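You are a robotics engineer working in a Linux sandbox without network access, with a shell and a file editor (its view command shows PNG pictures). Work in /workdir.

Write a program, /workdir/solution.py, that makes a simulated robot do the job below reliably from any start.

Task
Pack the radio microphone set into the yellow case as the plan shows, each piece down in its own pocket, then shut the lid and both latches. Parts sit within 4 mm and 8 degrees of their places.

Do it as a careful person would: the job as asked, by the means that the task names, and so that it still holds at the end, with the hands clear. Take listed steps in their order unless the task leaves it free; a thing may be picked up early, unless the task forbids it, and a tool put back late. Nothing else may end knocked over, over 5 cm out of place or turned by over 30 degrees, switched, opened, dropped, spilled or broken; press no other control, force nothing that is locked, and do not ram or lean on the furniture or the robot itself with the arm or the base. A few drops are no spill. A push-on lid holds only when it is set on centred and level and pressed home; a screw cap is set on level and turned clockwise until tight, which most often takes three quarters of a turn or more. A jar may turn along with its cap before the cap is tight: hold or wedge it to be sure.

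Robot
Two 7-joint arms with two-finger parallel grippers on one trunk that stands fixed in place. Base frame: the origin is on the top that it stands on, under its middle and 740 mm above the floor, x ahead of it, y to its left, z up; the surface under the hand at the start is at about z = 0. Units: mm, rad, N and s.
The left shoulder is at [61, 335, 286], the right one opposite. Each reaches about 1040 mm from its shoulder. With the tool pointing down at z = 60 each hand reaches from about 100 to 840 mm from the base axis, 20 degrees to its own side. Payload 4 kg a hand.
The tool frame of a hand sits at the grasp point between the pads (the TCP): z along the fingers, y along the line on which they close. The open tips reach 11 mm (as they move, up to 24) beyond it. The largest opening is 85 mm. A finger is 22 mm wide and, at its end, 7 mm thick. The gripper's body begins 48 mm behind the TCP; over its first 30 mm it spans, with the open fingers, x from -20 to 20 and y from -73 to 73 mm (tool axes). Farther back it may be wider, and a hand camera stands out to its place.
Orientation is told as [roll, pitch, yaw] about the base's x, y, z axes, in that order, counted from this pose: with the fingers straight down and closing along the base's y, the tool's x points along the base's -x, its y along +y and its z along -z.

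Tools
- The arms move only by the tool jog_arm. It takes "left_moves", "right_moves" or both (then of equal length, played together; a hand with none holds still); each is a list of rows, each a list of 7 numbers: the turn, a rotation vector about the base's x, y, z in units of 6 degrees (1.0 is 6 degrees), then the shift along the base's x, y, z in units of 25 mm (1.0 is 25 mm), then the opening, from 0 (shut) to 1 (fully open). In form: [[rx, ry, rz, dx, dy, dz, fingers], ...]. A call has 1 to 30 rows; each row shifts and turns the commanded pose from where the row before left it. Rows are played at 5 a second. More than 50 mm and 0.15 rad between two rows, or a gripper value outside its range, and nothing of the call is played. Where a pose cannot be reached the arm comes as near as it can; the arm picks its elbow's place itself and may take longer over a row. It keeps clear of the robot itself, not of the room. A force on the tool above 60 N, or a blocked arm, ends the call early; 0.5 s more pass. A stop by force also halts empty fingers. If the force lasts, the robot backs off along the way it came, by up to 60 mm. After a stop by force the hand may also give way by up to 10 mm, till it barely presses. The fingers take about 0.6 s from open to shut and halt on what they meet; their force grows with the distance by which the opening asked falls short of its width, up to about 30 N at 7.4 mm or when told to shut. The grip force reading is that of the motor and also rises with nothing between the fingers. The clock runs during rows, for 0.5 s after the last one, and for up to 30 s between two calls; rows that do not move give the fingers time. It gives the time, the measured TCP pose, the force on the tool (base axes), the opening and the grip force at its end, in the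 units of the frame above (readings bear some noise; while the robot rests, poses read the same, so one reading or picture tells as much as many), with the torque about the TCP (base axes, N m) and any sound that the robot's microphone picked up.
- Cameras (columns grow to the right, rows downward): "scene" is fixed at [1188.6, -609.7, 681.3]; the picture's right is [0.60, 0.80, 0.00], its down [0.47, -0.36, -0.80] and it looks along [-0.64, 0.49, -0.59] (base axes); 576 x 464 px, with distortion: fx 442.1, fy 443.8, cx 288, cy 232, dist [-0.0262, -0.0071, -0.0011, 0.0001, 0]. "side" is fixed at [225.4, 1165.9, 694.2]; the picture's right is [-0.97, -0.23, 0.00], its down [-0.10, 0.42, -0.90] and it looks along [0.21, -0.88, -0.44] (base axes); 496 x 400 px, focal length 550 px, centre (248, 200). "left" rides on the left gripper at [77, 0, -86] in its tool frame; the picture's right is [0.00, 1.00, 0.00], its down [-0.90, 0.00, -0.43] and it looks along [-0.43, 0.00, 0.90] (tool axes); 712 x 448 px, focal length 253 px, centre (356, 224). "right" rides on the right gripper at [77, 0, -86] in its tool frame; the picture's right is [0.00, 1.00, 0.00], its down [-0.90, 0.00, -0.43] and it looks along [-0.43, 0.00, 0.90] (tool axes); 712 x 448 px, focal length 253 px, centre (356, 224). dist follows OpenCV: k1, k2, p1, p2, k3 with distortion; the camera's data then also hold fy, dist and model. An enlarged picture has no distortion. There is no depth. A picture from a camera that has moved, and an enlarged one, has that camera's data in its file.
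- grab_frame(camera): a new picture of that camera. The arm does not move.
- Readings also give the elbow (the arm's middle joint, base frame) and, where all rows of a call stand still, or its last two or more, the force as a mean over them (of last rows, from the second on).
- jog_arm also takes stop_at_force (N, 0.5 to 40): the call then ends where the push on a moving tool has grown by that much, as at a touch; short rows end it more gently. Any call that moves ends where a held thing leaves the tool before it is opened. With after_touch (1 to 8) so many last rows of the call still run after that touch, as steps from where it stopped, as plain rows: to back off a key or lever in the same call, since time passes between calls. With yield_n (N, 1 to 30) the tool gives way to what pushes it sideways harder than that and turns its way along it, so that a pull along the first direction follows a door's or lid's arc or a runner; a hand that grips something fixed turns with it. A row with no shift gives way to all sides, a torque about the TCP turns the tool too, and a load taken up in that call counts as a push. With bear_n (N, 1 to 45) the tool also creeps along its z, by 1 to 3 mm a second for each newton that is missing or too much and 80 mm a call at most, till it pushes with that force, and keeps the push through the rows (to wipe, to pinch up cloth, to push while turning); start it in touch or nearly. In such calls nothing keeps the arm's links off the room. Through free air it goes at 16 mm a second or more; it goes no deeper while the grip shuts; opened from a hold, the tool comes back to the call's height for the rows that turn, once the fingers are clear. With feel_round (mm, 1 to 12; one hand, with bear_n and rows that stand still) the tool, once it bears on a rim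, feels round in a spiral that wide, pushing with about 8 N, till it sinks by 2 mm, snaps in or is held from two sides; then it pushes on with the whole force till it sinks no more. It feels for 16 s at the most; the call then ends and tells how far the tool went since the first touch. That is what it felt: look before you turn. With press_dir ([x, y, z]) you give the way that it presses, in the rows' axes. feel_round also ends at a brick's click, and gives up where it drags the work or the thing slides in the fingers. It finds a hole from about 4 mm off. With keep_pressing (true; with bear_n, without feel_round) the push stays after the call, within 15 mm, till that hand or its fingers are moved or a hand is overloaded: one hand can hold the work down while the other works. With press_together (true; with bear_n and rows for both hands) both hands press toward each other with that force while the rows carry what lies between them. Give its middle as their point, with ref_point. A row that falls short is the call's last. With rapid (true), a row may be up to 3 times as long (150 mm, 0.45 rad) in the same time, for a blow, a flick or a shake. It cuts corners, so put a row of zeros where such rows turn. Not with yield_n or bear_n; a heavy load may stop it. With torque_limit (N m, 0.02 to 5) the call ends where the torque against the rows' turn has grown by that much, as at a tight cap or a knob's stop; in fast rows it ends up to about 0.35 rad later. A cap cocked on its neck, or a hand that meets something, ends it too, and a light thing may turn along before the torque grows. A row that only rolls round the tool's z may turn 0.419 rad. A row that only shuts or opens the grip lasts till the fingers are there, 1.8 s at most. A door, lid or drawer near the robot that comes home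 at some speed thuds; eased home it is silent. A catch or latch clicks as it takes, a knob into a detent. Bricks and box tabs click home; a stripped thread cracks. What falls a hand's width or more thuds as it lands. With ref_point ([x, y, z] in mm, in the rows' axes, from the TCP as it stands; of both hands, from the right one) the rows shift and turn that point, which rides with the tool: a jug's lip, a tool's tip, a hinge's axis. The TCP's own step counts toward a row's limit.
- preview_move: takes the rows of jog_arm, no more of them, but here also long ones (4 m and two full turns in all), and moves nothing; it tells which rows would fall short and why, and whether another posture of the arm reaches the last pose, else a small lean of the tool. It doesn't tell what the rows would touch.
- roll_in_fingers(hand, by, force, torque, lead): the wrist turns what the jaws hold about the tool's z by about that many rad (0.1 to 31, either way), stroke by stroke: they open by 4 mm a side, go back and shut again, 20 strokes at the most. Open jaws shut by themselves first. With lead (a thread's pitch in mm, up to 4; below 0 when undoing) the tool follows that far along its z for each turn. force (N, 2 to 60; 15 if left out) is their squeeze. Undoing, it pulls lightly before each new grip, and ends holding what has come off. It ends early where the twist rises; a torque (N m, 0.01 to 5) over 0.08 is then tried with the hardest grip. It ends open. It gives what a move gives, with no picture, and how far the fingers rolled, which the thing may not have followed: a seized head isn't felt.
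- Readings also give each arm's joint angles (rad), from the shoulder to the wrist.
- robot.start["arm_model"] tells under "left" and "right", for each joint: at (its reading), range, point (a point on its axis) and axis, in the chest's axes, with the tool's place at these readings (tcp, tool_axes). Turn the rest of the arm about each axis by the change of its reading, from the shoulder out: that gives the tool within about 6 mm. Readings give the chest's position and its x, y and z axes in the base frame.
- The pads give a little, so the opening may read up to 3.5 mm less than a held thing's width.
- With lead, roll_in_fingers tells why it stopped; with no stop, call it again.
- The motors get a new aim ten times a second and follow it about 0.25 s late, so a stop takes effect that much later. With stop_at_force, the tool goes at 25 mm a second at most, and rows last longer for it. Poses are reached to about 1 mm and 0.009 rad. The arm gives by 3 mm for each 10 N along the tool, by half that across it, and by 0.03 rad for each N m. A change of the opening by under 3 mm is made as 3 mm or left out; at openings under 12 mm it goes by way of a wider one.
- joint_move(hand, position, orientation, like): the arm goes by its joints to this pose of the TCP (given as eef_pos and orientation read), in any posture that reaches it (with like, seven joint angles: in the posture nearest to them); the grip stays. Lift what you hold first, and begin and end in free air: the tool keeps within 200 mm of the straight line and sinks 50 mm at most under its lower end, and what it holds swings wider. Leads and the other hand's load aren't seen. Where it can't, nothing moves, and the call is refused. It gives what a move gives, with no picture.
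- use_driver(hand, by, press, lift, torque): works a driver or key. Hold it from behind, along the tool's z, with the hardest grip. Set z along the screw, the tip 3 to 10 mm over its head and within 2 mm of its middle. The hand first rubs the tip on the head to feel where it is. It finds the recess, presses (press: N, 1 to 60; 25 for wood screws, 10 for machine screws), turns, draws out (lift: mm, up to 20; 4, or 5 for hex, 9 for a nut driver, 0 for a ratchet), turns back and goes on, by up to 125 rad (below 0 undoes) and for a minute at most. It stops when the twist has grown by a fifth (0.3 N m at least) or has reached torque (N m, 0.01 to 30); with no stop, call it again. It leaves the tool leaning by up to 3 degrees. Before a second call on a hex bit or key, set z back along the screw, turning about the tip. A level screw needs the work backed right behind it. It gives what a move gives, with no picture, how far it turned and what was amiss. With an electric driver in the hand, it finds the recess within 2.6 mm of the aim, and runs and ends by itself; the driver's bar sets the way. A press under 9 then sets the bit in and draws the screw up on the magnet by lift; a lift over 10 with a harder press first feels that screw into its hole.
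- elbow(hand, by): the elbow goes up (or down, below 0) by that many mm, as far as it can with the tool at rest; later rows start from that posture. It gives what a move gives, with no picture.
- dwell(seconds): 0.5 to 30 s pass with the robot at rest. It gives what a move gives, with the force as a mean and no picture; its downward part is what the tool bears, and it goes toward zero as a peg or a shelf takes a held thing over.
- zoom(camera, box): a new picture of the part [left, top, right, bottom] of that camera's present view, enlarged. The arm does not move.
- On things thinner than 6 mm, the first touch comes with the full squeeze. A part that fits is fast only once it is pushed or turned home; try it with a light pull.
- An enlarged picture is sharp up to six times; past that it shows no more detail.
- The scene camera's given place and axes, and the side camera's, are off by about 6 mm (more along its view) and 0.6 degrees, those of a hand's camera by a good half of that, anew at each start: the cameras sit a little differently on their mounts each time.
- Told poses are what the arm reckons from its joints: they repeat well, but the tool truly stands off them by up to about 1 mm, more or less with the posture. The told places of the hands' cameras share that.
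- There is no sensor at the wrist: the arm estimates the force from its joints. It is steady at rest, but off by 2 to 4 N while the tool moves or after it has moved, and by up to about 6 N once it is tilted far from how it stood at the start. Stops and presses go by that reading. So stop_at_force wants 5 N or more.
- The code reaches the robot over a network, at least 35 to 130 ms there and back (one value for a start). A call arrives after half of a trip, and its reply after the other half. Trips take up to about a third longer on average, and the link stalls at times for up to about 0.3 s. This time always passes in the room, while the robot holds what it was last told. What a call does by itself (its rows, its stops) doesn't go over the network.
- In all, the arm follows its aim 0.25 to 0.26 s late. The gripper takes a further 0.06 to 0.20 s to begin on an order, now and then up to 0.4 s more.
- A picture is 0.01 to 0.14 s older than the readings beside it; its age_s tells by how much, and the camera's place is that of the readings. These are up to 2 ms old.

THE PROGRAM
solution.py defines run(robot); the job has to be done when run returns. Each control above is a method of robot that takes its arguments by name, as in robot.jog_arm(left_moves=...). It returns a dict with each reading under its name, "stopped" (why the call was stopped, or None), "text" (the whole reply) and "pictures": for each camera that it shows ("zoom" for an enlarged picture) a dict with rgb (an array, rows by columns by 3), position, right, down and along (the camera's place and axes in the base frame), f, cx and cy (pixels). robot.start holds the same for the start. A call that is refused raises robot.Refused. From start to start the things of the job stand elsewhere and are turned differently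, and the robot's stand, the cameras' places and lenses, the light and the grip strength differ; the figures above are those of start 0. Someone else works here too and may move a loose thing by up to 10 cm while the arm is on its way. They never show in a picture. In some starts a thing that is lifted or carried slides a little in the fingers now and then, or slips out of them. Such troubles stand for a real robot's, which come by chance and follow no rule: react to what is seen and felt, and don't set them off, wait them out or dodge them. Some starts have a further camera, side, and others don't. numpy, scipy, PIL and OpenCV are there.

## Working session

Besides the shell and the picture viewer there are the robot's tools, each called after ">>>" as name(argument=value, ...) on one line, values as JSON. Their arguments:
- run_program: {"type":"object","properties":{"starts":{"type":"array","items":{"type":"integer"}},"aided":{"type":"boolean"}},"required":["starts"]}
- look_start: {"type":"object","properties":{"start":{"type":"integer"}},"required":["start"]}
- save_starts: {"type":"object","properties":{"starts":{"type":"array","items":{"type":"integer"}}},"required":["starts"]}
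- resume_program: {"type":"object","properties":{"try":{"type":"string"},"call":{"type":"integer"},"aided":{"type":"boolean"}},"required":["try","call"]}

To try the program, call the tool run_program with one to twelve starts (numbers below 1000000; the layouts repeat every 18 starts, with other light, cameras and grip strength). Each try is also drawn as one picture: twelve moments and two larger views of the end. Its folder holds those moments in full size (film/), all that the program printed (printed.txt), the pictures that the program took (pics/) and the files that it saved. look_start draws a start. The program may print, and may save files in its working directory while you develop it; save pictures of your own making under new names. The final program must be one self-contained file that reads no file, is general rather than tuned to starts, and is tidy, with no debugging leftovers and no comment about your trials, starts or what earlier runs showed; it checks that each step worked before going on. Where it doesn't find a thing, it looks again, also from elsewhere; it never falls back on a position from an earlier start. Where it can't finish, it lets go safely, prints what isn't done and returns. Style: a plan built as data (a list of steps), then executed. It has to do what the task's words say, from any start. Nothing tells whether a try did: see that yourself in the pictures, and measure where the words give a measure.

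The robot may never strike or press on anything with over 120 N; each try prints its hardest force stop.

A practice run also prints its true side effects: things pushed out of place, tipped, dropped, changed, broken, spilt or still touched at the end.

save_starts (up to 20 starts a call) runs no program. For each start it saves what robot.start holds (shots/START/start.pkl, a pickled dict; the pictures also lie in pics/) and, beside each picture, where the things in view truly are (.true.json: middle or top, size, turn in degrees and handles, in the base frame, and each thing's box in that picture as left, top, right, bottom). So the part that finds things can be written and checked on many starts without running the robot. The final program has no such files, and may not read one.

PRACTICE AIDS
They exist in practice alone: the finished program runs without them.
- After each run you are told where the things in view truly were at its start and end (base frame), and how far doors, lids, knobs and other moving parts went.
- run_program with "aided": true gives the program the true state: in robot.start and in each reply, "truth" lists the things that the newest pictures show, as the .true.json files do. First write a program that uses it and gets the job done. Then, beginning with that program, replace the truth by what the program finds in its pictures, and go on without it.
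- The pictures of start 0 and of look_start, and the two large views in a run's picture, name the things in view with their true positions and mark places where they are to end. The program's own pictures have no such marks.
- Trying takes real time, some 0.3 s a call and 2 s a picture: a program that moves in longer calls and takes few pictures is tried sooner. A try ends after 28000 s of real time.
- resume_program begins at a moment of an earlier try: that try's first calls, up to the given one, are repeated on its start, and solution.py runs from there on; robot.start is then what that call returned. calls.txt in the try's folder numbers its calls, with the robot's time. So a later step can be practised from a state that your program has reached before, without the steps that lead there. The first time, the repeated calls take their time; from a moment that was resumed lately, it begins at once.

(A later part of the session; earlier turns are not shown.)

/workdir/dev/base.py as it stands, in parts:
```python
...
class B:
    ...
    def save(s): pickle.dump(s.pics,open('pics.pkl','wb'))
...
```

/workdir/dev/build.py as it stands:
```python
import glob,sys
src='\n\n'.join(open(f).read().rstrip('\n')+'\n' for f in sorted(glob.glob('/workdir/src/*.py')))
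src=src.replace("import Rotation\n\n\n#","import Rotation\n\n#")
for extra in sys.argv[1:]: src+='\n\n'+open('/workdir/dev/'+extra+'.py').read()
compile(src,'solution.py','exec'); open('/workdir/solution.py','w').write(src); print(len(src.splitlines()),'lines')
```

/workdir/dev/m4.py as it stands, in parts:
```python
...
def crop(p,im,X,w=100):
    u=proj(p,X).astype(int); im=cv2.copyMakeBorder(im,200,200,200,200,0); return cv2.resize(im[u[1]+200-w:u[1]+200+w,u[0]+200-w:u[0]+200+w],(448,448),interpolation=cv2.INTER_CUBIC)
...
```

```bash
cd /workdir && for i in 1 2 3 4 5 6 7 8 9 10 11; do echo "--- ex$i"; head -c 700 dev/ex$i.py; echo; done; python dev/build.py debug
```

```text
--- ex1
def run(robot):
    b=B(robot)
    print(os.getcwd(), os.listdir('.'), os.path.exists('/workdir/dev/base.py'), os.cpu_count())
    print(robot.start.keys())
    T={t['name']:t for t in robot.start['truth']}
    c=T['yellow case']; C=np.array(c['centre']); C[2]=0; Rc=rz(np.radians(c['yaw']))
    r=b.move('right',b.pose('right')[0]+[0,0,100])
    print(r['text'],r.keys(),r['pictures'].keys())
    b.move('right',[600,-420,420])
    # left over the case, camera on the latch side
    yaw=c['yaw']+90-360
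    print('yaw',yaw)
    b.move('left',[500,50,330],tool(yaw/2))
    b.move('left',C+Rc@[0,-40,230],tool(yaw))
    t=time.time(); r=b.grab('left'); print(time.time()-t, r['text'], r.keys())
    t=
--- ex2
def run(robot):
    b=B(robot)
    T={t['name']:t for t in robot.start['truth']}
    c=T['yellow case']; C=np.array(c['centre']); C[2]=0; Rc=rz(np.radians(c['yaw'])); Y=c['yaw']
    b.move('right',b.pose('right')[0]+[0,0,100])
    jmove(b,'right',[560,-480,420],tool(-180))
    def proj(p,X):
        d=np.array(X)-p['position']; return np.array([d@p['right'],d@p['down']])/(d@p['along'])*p['f']+[p['cx'],p['cy']]
    def shots(h,tag,tiles):
        b.r.dwell(seconds=0.5); b.upd(b.r.dwell(seconds=0.5))
        b.grab(h,tag=tag); p=b.pics[-1]
        for X,z in tiles:
            u=proj(p,C+Rc@np.array(X,float)); w=np.array([356,224])/z
            u=np.clip(u,w,[712,448]-w)
            b.grab(h,
--- ex3
def tipz(w): return 11+57.5*(np.sqrt(1-((w/2-5.7)/57.5)**2)-0.765)
def run(robot):
    b=B(robot)
    TT=robot.start['truth']
    def near(n,xy): return min([t for t in TT if t['name']==n],key=lambda t:np.hypot(*(np.array(t['centre'][:2])-xy)))
    C=np.array([391,-94,0.]); Y=134.19; Rc=rz(np.radians(Y))
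    def proj(p,X):
        d=np.array(X)-p['position']; return np.array([d@p['right'],d@p['down']])/(d@p['along'])*p['f']+[p['cx'],p['cy']]
    def zoom(h,tag,X,z):
        p,R=b.pose(h); pos=p+R@[77,0,-86]
        u=proj(dict(position=pos,right=R[:,1],down=R@[-.903,0,-.43],along=R@[-.43,0,.903],f=253,cx=356,cy=224),X); w=np.array([356,224])/z
        u=np.clip(u,w,[712,448]-w); b.grab(h,[fl
--- ex4
def run(robot):
    b=B(robot)
    b.move('right',b.pose('right')[0]+[0,0,100])
    jmove(b,'right',[600,-480,420],tool(-135))
    O=dict(mic=[323,233,19],pack=[234,83,33],tin=[146,-9,26],cell=[100,135,29],foam=[176,164,30],ada=[-40,157,28])
    def look(p,yaw,pitch,names):
        jmove(b,'left',p,tool(yaw,pitch)); b.upd(robot.dwell(seconds=0.5))
        for n in names:
            X=O[n]; d=np.linalg.norm(b.pose('left')[0]+b.pose('left')[1]@[77,0,-86]-X)
            b.zoom('left',n,X,min(6,d/253*448/(230 if n in('mic','rec') else 110)))
    look([330,150,170],134,0,['mic','pack','foam','cell','tin'])
    look([400,330,120],224,-35,['mic','pack','foam','cell','tin','ada'])
    look([230,110
--- ex5
def run(robot):
    b=B(robot); T={t['name']:t for t in robot.start['truth']}
    c=T['yellow case']; C=np.r_[c['centre'][:2],0]; cy=c['yaw']; Rc=rz(np.radians(cy))
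    W=lambda x,y,z: C+Rc@[x,y,z]
    def show(tag,cam='scene'):
        r=b.grab(cam,None,tag)
        print(tag,[(t['name'][7:],t.get('now'),t['centre'],t.get('yaw')) for t in r['truth'] if 'case' in t['name']])
    def rows(h,pts,op,**kw):
        p=b.cmd[h][0]; rr=[]
        for q in pts: rr.append([0,0,0]+list(map(float,(q-p)/25))+[op]); p=q
        r=b.upd(robot.jog_arm(**{h+'_moves':rr},**kw)); b.op[h]=op
        b.cmd[h]=(b.pose(h)[0],b.cmd[h][1]) if r['stopped'] else (p,b.cmd[h][1])
        print('rows',(Rc.T@(b.pose(h)[0
--- ex6
def run(robot):
    b=B(robot); 
    c=dict(centre=[400,-103],yaw=127); C=np.r_[c['centre'][:2],0]; cy=c['yaw']; Rc=rz(np.radians(cy))
    W=lambda x,y,z: C+Rc@[x,y,z]
    def show(tag,cam='scene'):
        r=b.grab(cam,None,tag)
        print(tag,[(t['name'][12:17],t.get('now',t['centre']+[t.get('yaw')])) for t in r['truth'] if 'case' in t['name']])
    def rows(h,pts,op,**kw):
        p=b.cmd[h][0]; rr=[]
        for q in pts: rr.append([0,0,0]+list(map(float,(q-p)/25))+[op]); p=q
        r=b.upd(robot.jog_arm(**{h+'_moves':rr},**kw)); b.op[h]=op
        b.cmd[h]=(b.pose(h)[0],b.cmd[h][1]) if r['stopped'] else (p,b.cmd[h][1])
        print('rows',(Rc.T@(b.pose(h)[0]-C)).round(1),'want',(Rc
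--- ex7
def run(robot):
    b=B(robot); 
    c=dict(centre=[392,-110],yaw=127); C=np.r_[c['centre'][:2],0]; cy=c['yaw']; Rc=rz(np.radians(cy))
    W=lambda x,y,z: C+Rc@[x,y,z]
    def show(tag,cam='scene'):
        r=b.grab(cam,None,tag)
        print(tag,[(t['name'][12:17],t.get('now',t['centre']+[t.get('yaw')])) for t in r['truth'] if 'case' in t['name']])
    def rows(h,pts,op,**kw):
        p=b.cmd[h][0]; rr=[]
        for q in pts: rr.append([0,0,0]+list(map(float,(q-p)/25))+[op]); p=q
        r=b.upd(robot.jog_arm(**{h+'_moves':rr},**kw)); b.op[h]=op
        b.cmd[h]=(b.pose(h)[0],b.cmd[h][1]) if r['stopped'] else (p,b.cmd[h][1])
        print('rows',(Rc.T@(b.pose(h)[0]-C)).round(1),'want',(Rc
--- ex8
def run(robot):
    j=_restore(robot,'018_start31',77); h=j.hands[1]
    def pv(poses):
        part=np.array([h.aim,*poses]); turns=Rotation.from_euler("xyz",part[:,3:])
        rows=np.c_[(turns[1:]*turns[:-1].inv()).as_rotvec()/np.radians(6),np.diff(part[:,:3],axis=0)/25,np.full(len(poses),0.)]
        t=robot.dwell(seconds=.5)['time_s']; r=robot.preview_move(right_moves=rows.tolist()); print({k:v for k,v in r.items() if k not in('pictures',)}, robot.dwell(seconds=.5)['time_s']-t)
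    pv([shifted(h.aim,60*UP)]); pv([shifted(h.aim,-20*UP),shifted(h.aim,(100,-100,0)),shifted(h.aim,(900,-100,0)),shifted(h.aim,(100,-100,0))]); pv([shifted(h.aim,(100,-100,0))])

--- ex9
def run(robot):
    j=_restore(robot,'018_start18',84)
    f=j.placing; bias=[np.array([1.8,-1.8,0])]
    j.placing=lambda h,t: shifted(f(h,t),bias[0])
    tin=next(p for p in POCKETS if TIN in p.kinds)
    print(carry_out(j,Step('tin',j.pack,(tin,True))))
    for name,b in (('right windshield pocket',(2.5,0,0)),('inner cell pocket',(2.5,2.5,0))):
        pk=next(p for p in POCKETS if p.name==name); piece=next(p for p in j.packed() if p.pocket is pk)
        j.scene.solids(); piece.pocket=None; bias[0]=np.zeros(3)
        w=j.watch_load
        def wl(h):
            if h.grip:
                g=h.grip; h.fingers(0); h.fingers(g)
            j.watch_load=w; return w(h)
        j.watch_load=w
--- ex10
def run(robot):
    job = Job(robot)
    for f in (job.raise_hands, job.find_case, job.calibrate_cameras, job.read_plan, job.survey, job.shut_lid): f()
    def views():
        case = job.scene.case
        for x in (-100, 100):
            for f in ((0, -0.3, 1), (np.sign(x) * 0.8, -0.3, 1)):
                facing = case.frame.axes @ unit(np.array(f, float))
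                pts = case.frame([(x, -165, 90), (x, -200, 70)])
                try:
                    hand, _ = job.visit(pts, np.ones(2), (200, 260), 260, facing=facing, suits=lambda pose: unit(job.hands[0].eye(pose).origin - pts[0]) @ facing > 0.95)
                    hand.look(case.frame((x, -160, 60)), 60)
                exce
--- ex11
import pickle
def run(robot):
    pics=[]
    def row(op,dz=0,n=1): 
        r=robot.jog_arm(left_moves=[[0,0,0,0,0,dz/25,op/85]]*n); d=robot.dwell(seconds=1)
        print(op,dz*n,'|',r['left_opening'],r['left_gripper_force'],(r['stopped'] or '')[:60],'|',d['left_opening'],d['left_gripper_force'],d['left_eef_pos'],d['left_contact_force'])
    def pic(): pics.append(robot.grab_frame(camera='left')['pictures']['left']['rgb'])
    pic()
    for op in (44,40,36,32,28,24,20,16,12,0):
        row(op)
        if op in (32,24,16,0): pic()
    row(0,12,6); pic()
    row(0,-12,6)
    row(50); pic()
    pickle.dump(pics,open('p.pkl','wb'))

2657 lines
```

>>> run_program(starts=[198,195,193], aided=true)

```text
start 198: the program ran to its end; ended at 1253 s after 766 calls; force stops 0; side effects: none; picture: runs/050_start198/film.png
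truly, at the start (base frame, mm): yellow case middle [400.0, -103.0, 31.0], turned 127.0 degrees; radio receiver middle [580.0, -452.0, 32.0], turned 132.0 degrees; mains adapter middle [127.0, 70.0, 28.0], turned 66.0 degrees; lapel tin middle [161.0, -148.0, 26.0], turned 93.0 degrees; red belt pack middle [420.0, 153.0, 33.0], turned 131.0 degrees; blue belt pack middle [654.0, -235.0, 33.0], turned 28.0 degrees; spare cell middle [858.0, -301.0, 29.0], turned 42.0 degrees; spare cell middle [286.0, 151.0, 29.0], turned 6.0 degrees; windshield middle [531.0, -335.0, 30.0], turned -28.0 degrees; windshield middle [234.0, 108.0, 30.0], turned 117.0 degrees; red vocal microphone middle [748.0, -190.0, 19.0], turned -42.0 degrees; blue vocal microphone middle [309.0, 256.0, 19.0], turned 135.0 degrees; packing plan middle [452.0, -555.0, 133.0], turned 135.0 degrees; yellow case right latch middle [476.0, 78.0, 23.0], turned to 70.0 degrees (shut 0.0, open 70.0); yellow case lid middle [254.0, -213.0, 183.0], turned to 100.0 degrees (shut 0.0, open 100.0); yellow case left latch middle [595.0, -82.0, 23.0], turned to 70.0 degrees (shut 0.0, open 70.0)
truly, at the end (base frame, mm): yellow case middle [400.0, -103.0, 31.0], turned 127.0 degrees; radio receiver middle [384.0, -209.0, 58.0], turned 127.0 degrees; mains adapter middle [312.0, -112.0, 54.0], turned 127.0 degrees; lapel tin middle [267.0, -53.0, 52.0], turned 128.0 degrees; red belt pack middle [449.0, -206.0, 59.0], turned 126.0 degrees; blue belt pack middle [402.0, -144.0, 59.0], turned 127.0 degrees; spare cell middle [356.0, -82.0, 55.0], turned 127.0 degrees; spare cell middle [318.0, -30.0, 55.0], turned 127.0 degrees; windshield middle [538.0, -147.0, 56.0], turned 92.0 degrees; windshield middle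 [353.0, 9.0, 56.0], turned -55.0 degrees; red vocal microphone middle [449.0, -119.0, 54.0], turned -53.0 degrees; blue vocal microphone middle [443.0, -21.0, 54.0], turned 127.0 degrees; packing plan middle [452.0, -555.0, 133.0], turned 135.0 degrees
truly, parts that move: yellow case right latch turns from 0 (shut) to 70 (open) degrees: 70 at the start, -0 to 70 on the way, 0 at the end; yellow case lid turns from 0 (shut) to 100 (open) degrees: 100 at the start, -0 to 100 on the way, -0 at the end; yellow case left latch turns from 0 (shut) to 70 (open) degrees: 70 at the start, -0 to 70 on the way, 0 at the end
fill the right windshield pocket if that is easy: the fingers missed the windshield
fill the tin pocket: the lapel tin has slipped out of the fingers
The set is packed, and the lid and both latches are shut.

start 195: the program ran to its end; ended at 930 s after 629 calls; force stops 0; side effects: none; picture: runs/050_start195/film.png
truly, at the start (base frame, mm): yellow case middle [400.0, -98.0, 31.0], turned 135.0 degrees; radio receiver middle [506.0, -346.0, 32.0], turned -81.0 degrees; mains adapter middle [176.0, 40.0, 28.0], turned -4.0 degrees; lapel tin middle [41.0, 195.0, 26.0], turned -4.0 degrees; red belt pack middle [250.0, 80.0, 33.0], turned -177.0 degrees; blue belt pack middle [616.0, -468.0, 33.0], turned -61.0 degrees; spare cell middle [720.0, -172.0, 29.0], turned -130.0 degrees; spare cell middle [111.0, 89.0, 29.0], turned 3.0 degrees; windshield middle [632.0, -93.0, 30.0], turned 63.0 degrees; windshield middle [419.0, 145.0, 30.0], turned -55.0 degrees; red vocal microphone middle [669.0, -318.0, 19.0], turned -45.0 degrees; blue vocal microphone middle [248.0, 215.0, 19.0], turned 138.0 degrees; yellow case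 lid middle [271.0, -226.0, 183.0], turned to 100.0 degrees (shut 0.0, open 100.0); yellow case right latch middle [450.0, 92.0, 23.0], turned to 70.0 degrees (shut 0.0, open 70.0); yellow case left latch middle [591.0, -49.0, 23.0], turned to 70.0 degrees (shut 0.0, open 70.0); packing plan middle [438.0, -599.0, 133.0], turned 138.0 degrees
truly, at the end (base frame, mm): yellow case middle [400.0, -98.0, 31.0], turned 135.0 degrees; radio receiver middle [399.0, -204.0, 58.0], turned 135.0 degrees; mains adapter middle [315.0, -119.0, 54.0], turned 135.0 degrees; lapel tin middle [262.0, -66.0, 52.0], turned 136.0 degrees; red belt pack middle [463.0, -191.0, 59.0], turned 135.0 degrees; blue belt pack middle [409.0, -137.0, 59.0], turned 135.0 degrees; spare cell middle [354.0, -83.0, 55.0], turned 135.0 degrees; spare cell middle [307.0, -37.0, 55.0], turned 135.0 degrees; windshield middle [543.0, -122.0, 56.0], turned 109.0 degrees; windshield middle [339.0, 7.0, 56.0], turned 80.0 degrees; red vocal microphone middle [450.0, -105.0, 54.0], turned -45.0 degrees; blue vocal microphone middle [431.0, -9.0, 54.0], turned 135.0 degrees; packing plan middle [438.0, -599.0, 133.0], turned 138.0 degrees
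truly, parts that move: yellow case lid turns from 0 (shut) to 100 (open) degrees: 100 at the start, -0 to 100 on the way, -0 at the end; yellow case right latch turns from 0 (shut) to 70 (open) degrees: 70 at the start, -0 to 70 on the way, 0 at the end; yellow case left latch turns from 0 (shut) to 70 (open) degrees: 70 at the start, -0 to 70 on the way, 0 at the end
The set is packed, and the lid and both latches are shut.

start 193: the program ran to its end; ended at 1093 s after 675 calls; force stops 0; side effects: none; picture: runs/050_start193/film.png
truly, at the start (base frame, mm): yellow case middle [415.0, -100.0, 31.0], turned 135.0 degrees; radio receiver middle [637.0, -330.0, 32.0], turned -131.0 degrees; mains adapter middle [143.0, 279.0, 28.0], turned -116.0 degrees; lapel tin middle [141.0, 48.0, 26.0], turned -72.0 degrees; red belt pack middle [233.0, 50.0, 33.0], turned -44.0 degrees; blue belt pack middle [753.0, -410.0, 33.0], turned -170.0 degrees; spare cell middle [496.0, -314.0, 29.0], turned 161.0 degrees; spare cell middle [189.0, -41.0, 29.0], turned -131.0 degrees; windshield middle [559.0, 3.0, 30.0], turned -12.0 degrees; windshield middle [82.0, 129.0, 30.0], turned -133.0 degrees; red vocal microphone middle [741.0, -209.0, 19.0], turned -61.0 degrees; blue vocal microphone middle [281.0, 182.0, 19.0], turned 124.0 degrees; yellow case lid middle [285.0, -228.0, 183.0], turned to 100.0 degrees (shut 0.0, open 100.0); yellow case right latch middle [465.0, 90.0, 23.0], turned to 70.0 degrees (shut 0.0, open 70.0); packing plan middle [418.0, -498.0, 133.0], turned 127.0 degrees; yellow case left latch middle [606.0, -52.0, 23.0], turned to 70.0 degrees (shut 0.0, open 70.0)
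truly, at the end (base frame, mm): yellow case middle [415.0, -100.0, 31.0], turned 135.0 degrees; radio receiver middle [413.0, -206.0, 58.0], turned 135.0 degrees; mains adapter middle [328.0, -119.0, 54.0], turned 135.0 degrees; lapel tin middle [277.0, -66.0, 52.0], turned 138.0 degrees; red belt pack middle [478.0, -194.0, 59.0], turned 135.0 degrees; blue belt pack middle [424.0, -139.0, 59.0], turned 135.0 degrees; spare cell middle [369.0, -85.0, 55.0], turned 135.0 degrees; windshield middle [354.0, 7.0, 56.0], turned -149.0 degrees; windshield middle [557.0, -126.0, 56.0], turned -4.0 degrees; red vocal microphone middle [465.0, -107.0, 54.0], turned -45.0 degrees; blue vocal microphone middle [446.0, -12.0, 54.0], turned 135.0 degrees; packing plan middle [418.0, -498.0, 133.0], turned 127.0 degrees
truly, parts that move: yellow case lid turns from 0 (shut) to 100 (open) degrees: 100 at the start, -0 to 100 on the way, -0 at the end; yellow case right latch turns from 0 (shut) to 70 (open) degrees: 70 at the start, -0 to 70 on the way, 0 at the end; yellow case left latch turns from 0 (shut) to 70 (open) degrees: 70 at the start, -0 to 70 on the way, 0 at the end
The set is packed, and the lid and both latches are shut.
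```

```bash
cd /workdir; grep -n -B14 -A6 "SETBACK" runs/050_start198/log.txt | cut -c1-220; grep -n "swing_lid\|see_lid" runs/050_start198/log.txt; awk '$2>380 && $2<640' runs/044_start198/calls.txt | cut -c1-200 | tr '\n' ';' | sed 's/ s / /g' | cut -c1-6000
```

```text
70-[141 248s] fingers   0 -> 28.8 31.8 
71-[147 256s] see_held   #31 blue microphone 0.86 shown 0.55 moved [0.  0.6 0.5] [-0.   0.2  0. ] err [-0.4  0.5 -0.9] -0.5 tilt 15 sq 31.8 
72-[147 256s] see_case   #31 True 0.81/265 case [ 399.5 -104. ] 126.58 err [-0.5 -1. ] -0.4 
73-[152 262s] feel   short 1.2 [-0.5 -0.1  1. ] F [ 0.6  0.2 -2.4] 
74-[153 262s] see_held   #32 blue microphone 0.84 shown 0.53 moved [0.1 0.2 0.4] [-0.   0.1  0.1] err [ 0.5  0.1 -0.8] -0.4 tilt 15 sq 32.4 
75-[153 262s] see_case   #32 True 0.79/224 case [ 399.7 -103.4] 126.59 err [-0.3 -0.4] -0.4 
76-[157 267s] feel   short 0.6 [ 0.2 -0.4  0.4] F [-1.4 -0.8  1.8] 
77-[159 270s] fingers   37 -> 37.7 0.6 
78-[162 272s] see_case   #33 True 0.74/291 case [ 399.7 -103.8] 126.57 err [-0.3 -0.8] -0.4 
79-[162 272s] sits   #33 True blue microphone 0.79 shown 0.99 [ 0.1  0.3 -0.3] seat-err [-0.1  0.4 -0.5] -0.4 tilt 15 
80-[163 272s] choose windshield left [232. 106. 125.] [   0.  -12. -303.] w42 twist 0.0 tcost 0 legs 1 cpu 3.8
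81-[166 281s] track   #34 windshield 1.0 0.89 shown 1.00 err [-0.4 -0.7 -0. ] -122.2 tilt 0 
82-[170 287s] feel   short 0.4 [ 0.1 -0.3 -0.2] F [ 0.8  0.3 -0.2] 
83-[172 289s] fingers   0 -> 0.0 24.5 
84:[176 294s] take SETBACK the fingers missed the windshield
85-[183 307s] recover  
86-[187 318s] visit right [286.  67. 263.] [ 15. 321.] share 0.61 
87-[191 326s] visit right [ -13. -188.  205.] [-15. 236.] share 0.99 
88:[192 326s] visit SETBACK no hand gets a view of the place
89-[196 336s] visit right [ -37. -145.  213.] [-15. 426.] share 1.00 
90:[197 336s] visit SETBACK no hand gets a view of the place
91-[197 336s] match_fallen   FALLEN #[36, 37] windshield near [ -85. -145.   16.] 0.27 shown 1.00 [ -65. -120.   41.] up [0.34 0.76 0.55] err [-287.  -178.    11.4] -108.5 tilt 0 cpu 5.7
92-[201 354s] visit right [260.  86. 193.] [ -4. 269.] share 1.00 
93-[205 359s] visit right [184.  90. 197.] [-16. 326.] share 1.00 
94-[209 364s] visit right [337.  17. 197.] [-24. 402.] share 1.00 
95-[210 364s] match_fallen   FALLEN #[38, 39, 40] windshield near [221.  56.  24.] 0.80 shown 0.89 [223.  57.  31.] up [-0.   -0.01  1.  ] err [ 0.7 -0.7  0.8] -83.0 tilt 0 cpu 7.6
96-[210 364s] inspect   FALLEN -> windshield turns 0 pocket None lean 0 err [ 0.7 -0.7  0. ] -83.0 tilt 0 cpu 8.1
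--
205-[472 736s] choose NONE cpu 27.8
206-[472 736s] restage stage False lapel tin cpu 27.8
207-[477 774s] choose lapel tin left [ 160. -149.  128.] [  -0.  -12. -327.] w42 twist 0.0 tcost -4 legs 5 cpu 2.4
208-[482 788s] feel   short 0.7 [-0.1  0.7 -0.1] F [ 1.3 -0.5  0.1] 
209-[484 791s] fingers   64 -> 70.0 19.3 
210-[489 797s] swing_lid  
211-[493 804s] choose lapel tin left [ 160. -149.  128.] [  -0.  -12. -327.] w42 twist 0.0 tcost -4 legs 5 cpu 2.5
212-[497 820s] track   #73 lapel tin 1.7 0.73 shown 1.00 err [ 0.2 -0.9  0. ] 0.2 tilt 0 
213-[501 825s] feel   short 1.0 [ 0.6 -0.7 -0.3] F [ 2.2  0.1 -0.6] 
214-[503 828s] fingers   0 -> 42.0 31.6 
215-[510 842s] see_held   #74 lapel tin 0.83 shown 0.80 moved [ 0.2 -0.1  0.8] [ 0.1 -0.2  0.1] err [-0.  -0.8 -1.5] 7.1 tilt 1 sq 31.0 
216-[513 846s]   STOP jog_arm stopped in row 8 (left hand): the held thing left the tool; the commanded pose is now the measured one
217-[513 846s] feel   short 71.0 [ 0.2  0.5 71. ] F [ 1.2 -0.5 -0.3] 
218-[516 848s] see_held   #75 lapel tin 0.01 shown 0.45 moved [-0.  -0.  -0.1] [-0.  0.  0.] err [  1.5  -8.6 104.5] 14.6 tilt 0 sq 25.4 cpu 1.5
219:[516 848s] watch_load SETBACK the lapel tin has slipped out of the fingers
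220-[522 859s] recover  
221-[527 869s] feel   short 0.9 [-0.5  0.7 -0.4] F [ 2.2  0.6 -0.4] 
222-[529 872s] fingers   64 -> 70.0 19.1 
223-[534 879s] swing_lid  
224-[538 890s] visit left [274. 165. 204.] [  21. -308.] share 0.64 
225-[540 890s] match   #77 lapel tin 0.67 [218. 171.  26.] err [-0.  -0.8 -0. ] -0.2 tilt 0 
210:[489 797s] swing_lid  
223:[534 879s] swing_lid  
257:[601 1006s] swing_lid  
226 380.7 jog_arm;227 381.8 dwell;228 381.8 grab_frame;229 382.7 preview_move;230 386.5 jog_arm;231 387.6 dwell;232 387.6 grab_frame;233 388.5 jog_arm;234 389.6 dwell;235 392.1 jog_arm;236 393.2 dwell;237 394.6 jog_arm;238 395.7 dwell;239 397.5 jog_arm;240 398.5 dwell;241 398.7 preview_move;242 402.6 jog_arm;243 403.7 dwell;244 403.8 grab_frame;245 404.0 preview_move;246 404.8 jog_arm;247 405.9 dwell;248 408.7 jog_arm;249 409.7 dwell;250 409.8 grab_frame;251 410.7 jog_arm;252 411.8 dwell;253 413.6 jog_arm;254 414.6 dwell;255 416.1 jog_arm;256 417.2 dwell;257 418.8 jog_arm;258 419.9 dwell;259 419.9 grab_frame;260 420.3 preview_move;261 426.8 jog_arm;262 431.2 jog_arm;263 432.3 dwell;264 433.9 preview_move;265 437.9 jog_arm;266 438.9 dwell;267 439.0 grab_frame;268 439.9 jog_arm;269 441.0 dwell;270 443.6 jog_arm;271 444.7 dwell;272 446.4 jog_arm;273 447.4 dwell;274 449.2 jog_arm;275 450.3 dwell;276 450.4 preview_move;277 454.2 jog_arm;278 455.2 dwell;279 455.3 grab_frame;280 457.5 preview_move;281 457.6 preview_move;282 463.7 jog_arm;283 464.8 dwell;284 464.9 grab_frame;285 467.1 preview_move;286 467.2 preview_move;287 469.9 jog_arm;288 471.0 dwell;289 471.1 grab_frame;290 474.0 jog_arm;291 475.1 dwell;292 479.0 jog_arm;293 480.6 jog_arm;294 481.6 dwell;295 481.7 grab_frame;296 483.8 grab_frame;297 486.0 preview_move;298 486.1 preview_move;299 492.4 jog_arm;300 493.5 dwell;301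 493.6 grab_frame;302 498.5 jog_arm;303 499.6 dwell;304 504.9 jog_arm;305 506.0 jog_arm;306 507.1 dwell;307 508.7 jog_arm;308 509.8 dwell;309 509.9 preview_move;310 511.0 jog_arm;311 512.1 dwell;312 512.2 preview_move;313 517.2 jog_arm;314 518.3 dwell;315 518.8 preview_move;316 523.5 jog_arm;317 524.6 dwell;318 524.7 grab_frame;319 525.7 zoom;320 526.3 preview_move;321 532.9 jog_arm;322 535.5 jog_arm;323 536.6 dwell;324 536.6 grab_frame;325 536.9 preview_move;326 538.1 jog_arm;327 539.2 dwell;328 539.3 preview_move;329 543.9 jog_arm;330 544.9 dwell;331 545.3 preview_move;332 551.8 jog_arm;333 553.4 jog_arm;334 554.5 dwell;335 554.6 grab_frame;336 555.5 jog_arm;337 556.6 dwell;338 559.0 jog_arm;339 560.0 dwell;340 561.7 jog_arm;341 562.8 dwell;342 564.6 jog_arm;343 565.7 dwell;344 565.8 preview_move;345 570.8 jog_arm;346 571.8 dwell;347 571.9 grab_frame;348 572.2 preview_move;349 573.0 jog_arm;350 574.1 dwell;351 576.9 jog_arm;352 577.9 dwell;353 578.0 grab_frame;354 579.0 jog_arm;355 580.1 dwell;356 581.8 jog_arm;357 582.9 dwell;358 583.9 jog_arm;359 585.0 dwell;360 586.5 jog_arm;361 587.6 dwell;362 587.7 grab_frame;363 588.0 preview_move;364 594.6 jog_arm;365 598.6 jog_arm;366 599.7 dwell;367 602.0 joint_move;368 602.9 preview_move;369 609.5 jog_arm;370 613.7 jog_arm;371 614.8 dwell;372 614.8 grab_frame;373 615.9 jog_arm;374 617.0 dwell;375 619.6 jog_arm;376 620.7 dwell;377 621.8 jog_arm;378 622.9 dwell;379 624.7 jog_arm;380 625.8 dwell;381 625.9 preview_move;382 632.0 jog_arm;383 633.1 dwell;384 633.2 grab_frame;385 633.5 preview_move;386 634.2 jog_arm;387 635.3 dwell;388 638.2 jog_arm;389 639.3 dwell;390 639.4 grab_frame;
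```

```bash
cd /workdir && cat > solution.py <<'E'
def run(robot):
    print(robot.start["text"])
    for c in ("scene","right"):
        robot.grab_frame(camera=c)
E
```

```text
(no output)
```

>>> resume_program(try="044_start198", call=277, aided=true)

```text
start 198: the program ran to its end; ended at 454 s after 2 calls; force stops 0; side effects: radio set receiver is still touched; picture: runs/051_start198/film.png
truly, at the start (base frame, mm): yellow case middle [400.0, -103.0, 31.0], turned 127.0 degrees; radio receiver middle [580.0, -452.0, 32.0], turned 132.0 degrees; mains adapter middle [127.0, 70.0, 28.0], turned 66.0 degrees; lapel tin middle [161.0, -148.0, 26.0], turned 93.0 degrees; red belt pack middle [420.0, 153.0, 33.0], turned 131.0 degrees; blue belt pack middle [654.0, -235.0, 33.0], turned 28.0 degrees; spare cell middle [858.0, -301.0, 29.0], turned 42.0 degrees; spare cell middle [286.0, 151.0, 29.0], turned 6.0 degrees; windshield middle [531.0, -335.0, 30.0], turned -28.0 degrees; windshield middle [234.0, 108.0, 30.0], turned 117.0 degrees; red vocal microphone middle [748.0, -190.0, 19.0], turned -42.0 degrees; blue vocal microphone middle [309.0, 256.0, 19.0], turned 135.0 degrees; packing plan middle [452.0, -555.0, 133.0], turned 135.0 degrees; yellow case right latch middle [476.0, 78.0, 23.0], turned to 70.0 degrees (shut 0.0, open 70.0); yellow case lid middle [254.0, -213.0, 183.0], turned to 100.0 degrees (shut 0.0, open 100.0); yellow case left latch middle [595.0, -82.0, 23.0], turned to 70.0 degrees (shut 0.0, open 70.0)
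truly, at the end (base frame, mm): yellow case middle [400.0, -103.0, 31.0], turned 127.0 degrees; radio receiver middle [369.0, -184.0, 121.0], turned 126.0 degrees; mains adapter middle [310.0, -111.0, 54.0], turned 127.0 degrees; lapel tin middle [161.0, -148.0, 26.0], turned 93.0 degrees; red belt pack middle [420.0, 153.0, 33.0], turned 131.0 degrees; blue belt pack middle [654.0, -235.0, 33.0], turned 28.0 degrees; spare cell middle [858.0, -301.0, 29.0], turned 42.0 degrees; spare cell middle [286.0, 151.0, 29.0], turned 6.0 degrees; windshield middle [539.0, -147.0, 56.0], turned 101.0 degrees; windshield middle [354.0, 9.0, 56.0], turned 69.0 degrees; red vocal microphone middle [448.0, -118.0, 54.0], turned -53.0 degrees; blue vocal microphone middle [442.0, -20.0, 54.0], turned 127.0 degrees; yellow case lid middle [254.0, -212.0, 183.0], turned to 100.0 degrees (shut 0.0, open 100.0); yellow case left latch middle [595.0, -82.0, 23.0], turned to 70.0 degrees (shut 0.0, open 70.0); yellow case right latch middle [476.0, 78.0, 23.0], turned to 70.0 degrees (shut 0.0, open 70.0); packing plan middle [452.0, -555.0, 133.0], turned 135.0 degrees
truly, parts that move: yellow case right latch turns from 0 (shut) to 70 (open) degrees: 70 at the start, 70 to 70 on the way, 70 at the end; yellow case lid turns from 0 (shut) to 100 (open) degrees: 100 at the start, 100 to 100 on the way, 100 at the end; yellow case left latch turns from 0 (shut) to 70 (open) degrees: 70 at the start, 70 to 70 on the way, 70 at the end
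time_s: 454.2
left_eef_pos: [260.7, 599.5, 385.5]
left_orientation: [0.0, 0.0, -2.209]
left_contact_force: [-0.2, -0.1, -0.1]
left_ft_torque: [0.04, 0.08, 0.0]
left_opening: 50.0
left_gripper_force: 0.0
left_joint angles: [-0.833, 0.049, 0.108, 1.557, -0.005, 1.536, 0.01]
left_elbow: [69.9, 349.0, 705.8]
right_eef_pos: [392.9, -216.2, 173.6]
right_orientation: [-0.007, 0.012, 2.206]
right_contact_force: [14.1, -16.5, 12.6]
right_ft_torque: [-0.14, -0.04, 0.08]
right_opening: 42.0
right_gripper_force: 31.8
right_joint angles: [0.14, 0.286, -0.243, 2.016, 0.105, 0.841, -1.377]
right_elbow: [177.1, -319.1, 689.9]
right joints allow a turn about the tool's z of: [3.142, -5.76]
chest position: [0.1, 0.0, 285.9]
chest axes: [[1.0, 0.0, 0.0001], [0.0, 1.0, 0.0], [-0.0001, 0.0, 1.0]]
```

>>> resume_program(try="044_start198", call=292, aided=true)

```text
start 198: the program ran to its end; ended at 479 s after 2 calls; force stops 0; side effects: radio set receiver is still touched; picture: runs/052_start198/film.png
truly, at the start (base frame, mm): yellow case middle [400.0, -103.0, 31.0], turned 127.0 degrees; radio receiver middle [580.0, -452.0, 32.0], turned 132.0 degrees; mains adapter middle [127.0, 70.0, 28.0], turned 66.0 degrees; lapel tin middle [161.0, -148.0, 26.0], turned 93.0 degrees; red belt pack middle [420.0, 153.0, 33.0], turned 131.0 degrees; blue belt pack middle [654.0, -235.0, 33.0], turned 28.0 degrees; spare cell middle [858.0, -301.0, 29.0], turned 42.0 degrees; spare cell middle [286.0, 151.0, 29.0], turned 6.0 degrees; windshield middle [531.0, -335.0, 30.0], turned -28.0 degrees; windshield middle [234.0, 108.0, 30.0], turned 117.0 degrees; red vocal microphone middle [748.0, -190.0, 19.0], turned -42.0 degrees; blue vocal microphone middle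 [309.0, 256.0, 19.0], turned 135.0 degrees; packing plan middle [452.0, -555.0, 133.0], turned 135.0 degrees; yellow case right latch middle [476.0, 78.0, 23.0], turned to 70.0 degrees (shut 0.0, open 70.0); yellow case lid middle [254.0, -213.0, 183.0], turned to 100.0 degrees (shut 0.0, open 100.0); yellow case left latch middle [595.0, -82.0, 23.0], turned to 70.0 degrees (shut 0.0, open 70.0)
truly, at the end (base frame, mm): yellow case middle [400.0, -103.0, 31.0], turned 127.0 degrees; radio receiver middle [487.0, -330.0, 58.0], turned 172.0 degrees; mains adapter middle [310.0, -111.0, 54.0], turned 127.0 degrees; red belt pack middle [420.0, 153.0, 33.0], turned 131.0 degrees; blue belt pack middle [654.0, -235.0, 33.0], turned 28.0 degrees; spare cell middle [858.0, -301.0, 29.0], turned 42.0 degrees; spare cell middle [286.0, 151.0, 29.0], turned 6.0 degrees; windshield middle [539.0, -147.0, 56.0], turned 101.0 degrees; windshield middle [354.0, 9.0, 56.0], turned 69.0 degrees; red vocal microphone middle [448.0, -118.0, 54.0], turned -53.0 degrees; blue vocal microphone middle [442.0, -20.0, 54.0], turned 127.0 degrees; packing plan middle [452.0, -555.0, 133.0], turned 135.0 degrees; yellow case left latch middle [595.0, -82.0, 23.0], turned to 70.0 degrees (shut 0.0, open 70.0); yellow case lid middle [254.0, -212.0, 183.0], turned to 100.0 degrees (shut 0.0, open 100.0); yellow case right latch middle [476.0, 78.0, 23.0], turned to 70.0 degrees (shut 0.0, open 70.0)
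truly, parts that move: yellow case right latch turns from 0 (shut) to 70 (open) degrees: 70 at the start, 70 to 70 on the way, 70 at the end; yellow case lid turns from 0 (shut) to 100 (open) degrees: 100 at the start, 100 to 100 on the way, 100 at the end; yellow case left latch turns from 0 (shut) to 70 (open) degrees: 70 at the start, 70 to 70 on the way, 70 at the end
time_s: 479.0
left_eef_pos: [260.8, 599.4, 385.5]
left_orientation: [0.0, 0.0, -2.209]
left_contact_force: [-0.3, -0.1, -0.2]
left_ft_torque: [0.04, 0.05, 0.01]
left_opening: 50.0
left_gripper_force: 0.0
left_joint angles: [-0.833, 0.049, 0.11, 1.557, -0.005, 1.536, 0.01]
left_elbow: [69.9, 349.0, 705.8]
right_eef_pos: [527.7, -336.3, 106.4]
right_orientation: [0.002, 0.019, 2.996]
right_contact_force: [3.7, -2.0, -3.5]
right_ft_torque: [-0.13, -0.21, -0.17]
right_opening: 42.0
right_gripper_force: 31.5
right_joint angles: [-0.248, 0.628, -0.354, 1.735, 0.293, 0.81, -0.391]
right_elbow: [297.1, -396.1, 626.9]
right joints allow a turn about the tool's z of: [3.84, -4.189]
chest position: [0.1, 0.0, 285.9]
chest axes: [[1.0, 0.0, -0.0001], [0.0, 1.0, 0.0], [0.0001, 0.0, 1.0]]
stopped in row 17 (right hand): the force on the tool changed by as much as was asked; the commanded pose now lies on the row's line, as far along as the tool got
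```

```bash
cd /workdir && cp out/solution_v6.py solution.py; ls runs/051_start198/pics runs/052_start198/pics; ls runs/044_start198/pics | grep right | sed -n 1,200p | tr '\n' ' '
```

```text
runs/051_start198/pics:
315_scene.json
315_scene.png
316_right.json
316_right.png

runs/052_start198/pics:
333_scene.json
333_scene.png
334_right.json
334_right.png
000_right.json 000_right.png 019_right.json 019_right.png 027_right.json 027_right.png 033_right.json 033_right.png 038_right.json 038_right.png 075_right.json 075_right.png 079_right.json 079_right.png 121_right.json 121_right.png 1267_right.json 1267_right.png 1329_right.json 1329_right.png 134_right.json 134_right.png 140_right.json 140_right.png 1428_right.json 1428_right.png 1490_right.json 1490_right.png 150_right.json 150_right.png 1530_right.json 1530_right.png 232_right.json 232_right.png 245_right.json 245_right.png 251_right.json 251_right.png 261_right.json 261_right.png 265_right.json 265_right.png 278_right.json 278_right.png 284_right.json 284_right.png 294_right.json 294_right.png 303_right.json 303_right.png 315_right.json 315_right.png 321_right.json 321_right.png 326_right.json 326_right.png 332_right.json 332_right.png 333_right.json 333_right.png 339_right.json 339_right.png 357_right.json 357_right.png 363_right.json 363_right.png 375_right.json 375_right.png 387_right.json 387_right.png 393_right.json 393_right.png 403_right.json 403_right.png 450_right.json 450_right.png 464_right.json 464_right.png 470_right.json 470_right.png 479_right.json 479_right.png 483_right.json 483_right.png 496_right.json 496_right.png 502_right.json 502_right.png 511_right.json 511_right.png 515_right.json 515_right.png 528_right.json 528_right.png 534_right.json 534_right.png 543_right.json 543_right.png 654_right.json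 654_right.png 687_right.json 687_right.png 882_right.json 882_right.png 925_right.json 925_right.png 
```

```bash
cd /workdir && python - <<'E'
from PIL import Image
fs=['runs/044_start198/pics/303_right.png','runs/051_start198/pics/316_right.png','runs/051_start198/pics/315_scene.png','runs/052_start198/pics/333_scene.png']
im=Image.new('RGB',(1424,448+600))
for i,f in enumerate(fs):
    a=Image.open(f).convert('RGB')
    if 'scene' in f: a=a.crop((130,60,380,270)).resize((712,598),Image.LANCZOS)
    im.paste(a,((i%2)*712,(i//2)*448))
im.save('out/m198.png')
E
```

```text
(no output)
```

View /workdir/out/m198.png

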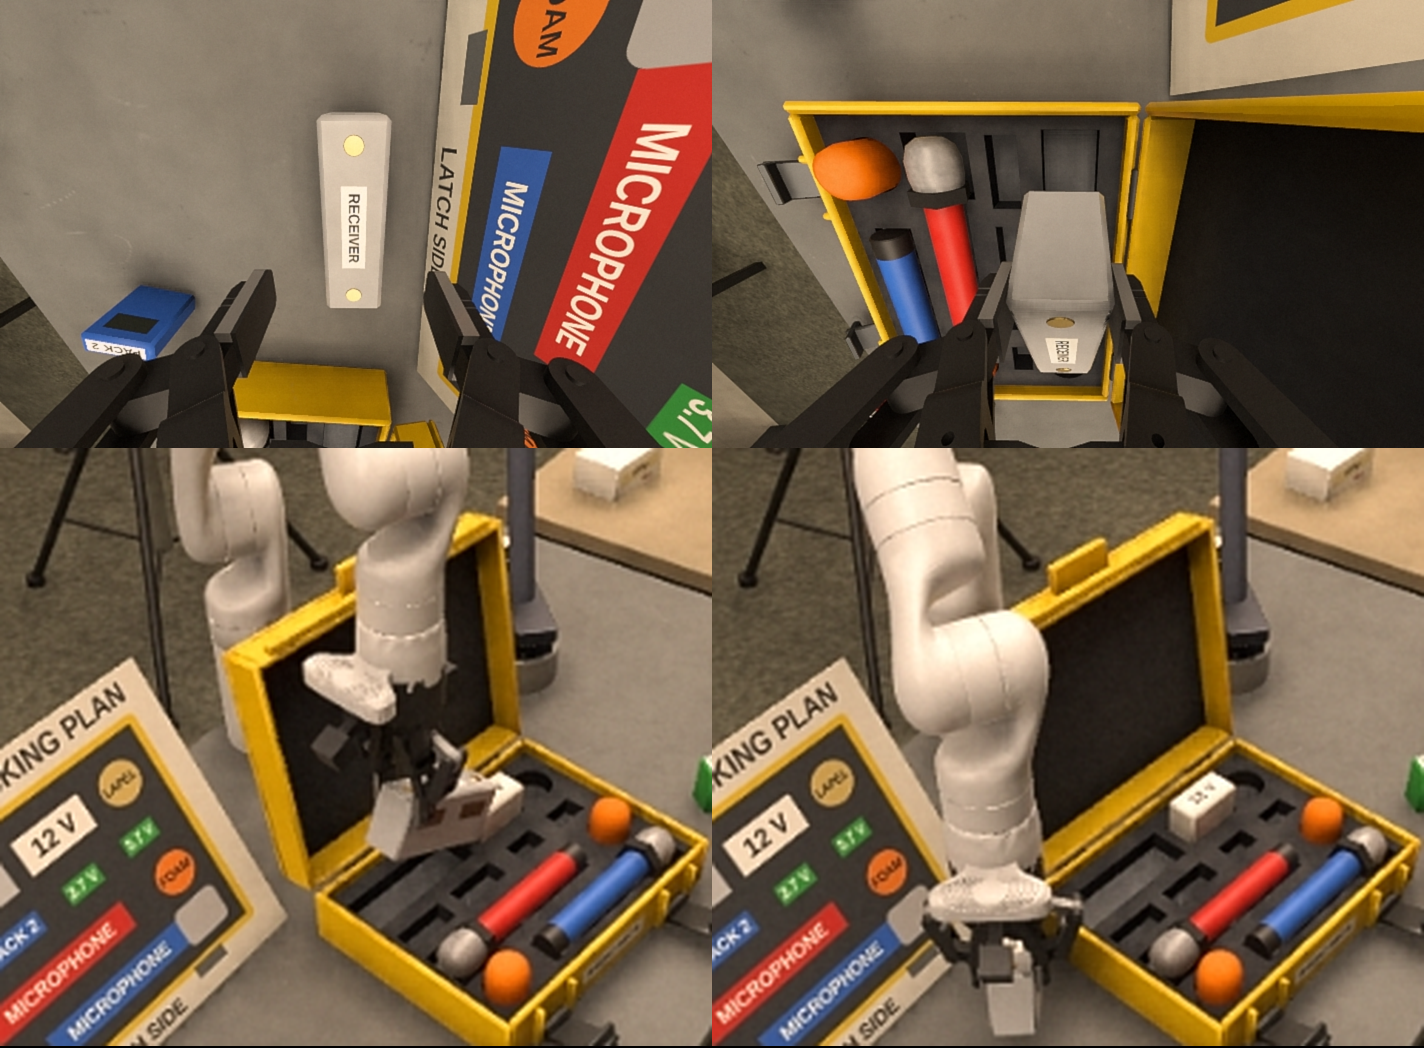

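```bash
cd /workdir; ls; ls src dev out | head -100; wc -l src/*.py solution.py
```

```text
dev
out
pics
runs
shots
solution.py
src
start0
dev:
a1.py
a10.py
a11.py
a12.py
a13.py
a14.py
a15.py
a2.py
a3.py
a4.py
a5.py
a6.py
a7.py
a8.py
a9.py
b140.py
b141.py
base.py
brief.sh
build.py
c1.py
c2.py
c3.py
c4.py
c5.py
c6.py
debug.py
drops.py
e1.py
edit1.py
edit2.py
edit3.py
endcheck.py
ex1.py
ex10.py
ex11.py
ex12.py
ex13.py
ex14.py
ex2.py
ex3.py
ex4.py
ex5.py
ex6.py
ex7.py
ex8.py
ex9.py
fake.py
h1.py
h2.py
h3.py
h4.py
h5.py
jit.py
k1.py
kin0.py
l1.py
l2.py
l3.py
l4.py
la1.py
la2.py
la3.py
la4.py
la5.py
la6.py
la7.py
la8.py
la9.py
lb1.py
lb2.py
lb3.py
lb4.py
lb5.py
lib.py
lk.py
lk2.py
m1.py
m2.py
m3.py
m4.py
m5.py
m6.py
m7.py
m8.py
m9.py
mont.py
o1.py
o2.py
o3.py
o4.py
o5.py
only_survey.py
p1.py
p2.py
p3.py
probe.py
probe2.py
q1.py
     9 src/0_head.py
   183 src/a_geometry.py
   170 src/b_things.py
   208 src/c_arm.py
   190 src/d_grasps.py
   246 src/e_pictures.py
   193 src/f_outlines.py
   237 src/g_finding.py
   175 src/h_hand.py
   362 src/i_workplace.py
   221 src/j_packing.py
   189 src/k_closing.py
   121 src/l_job.py
    39 src/z_plan.py
  2534 solution.py
  5077 total
```

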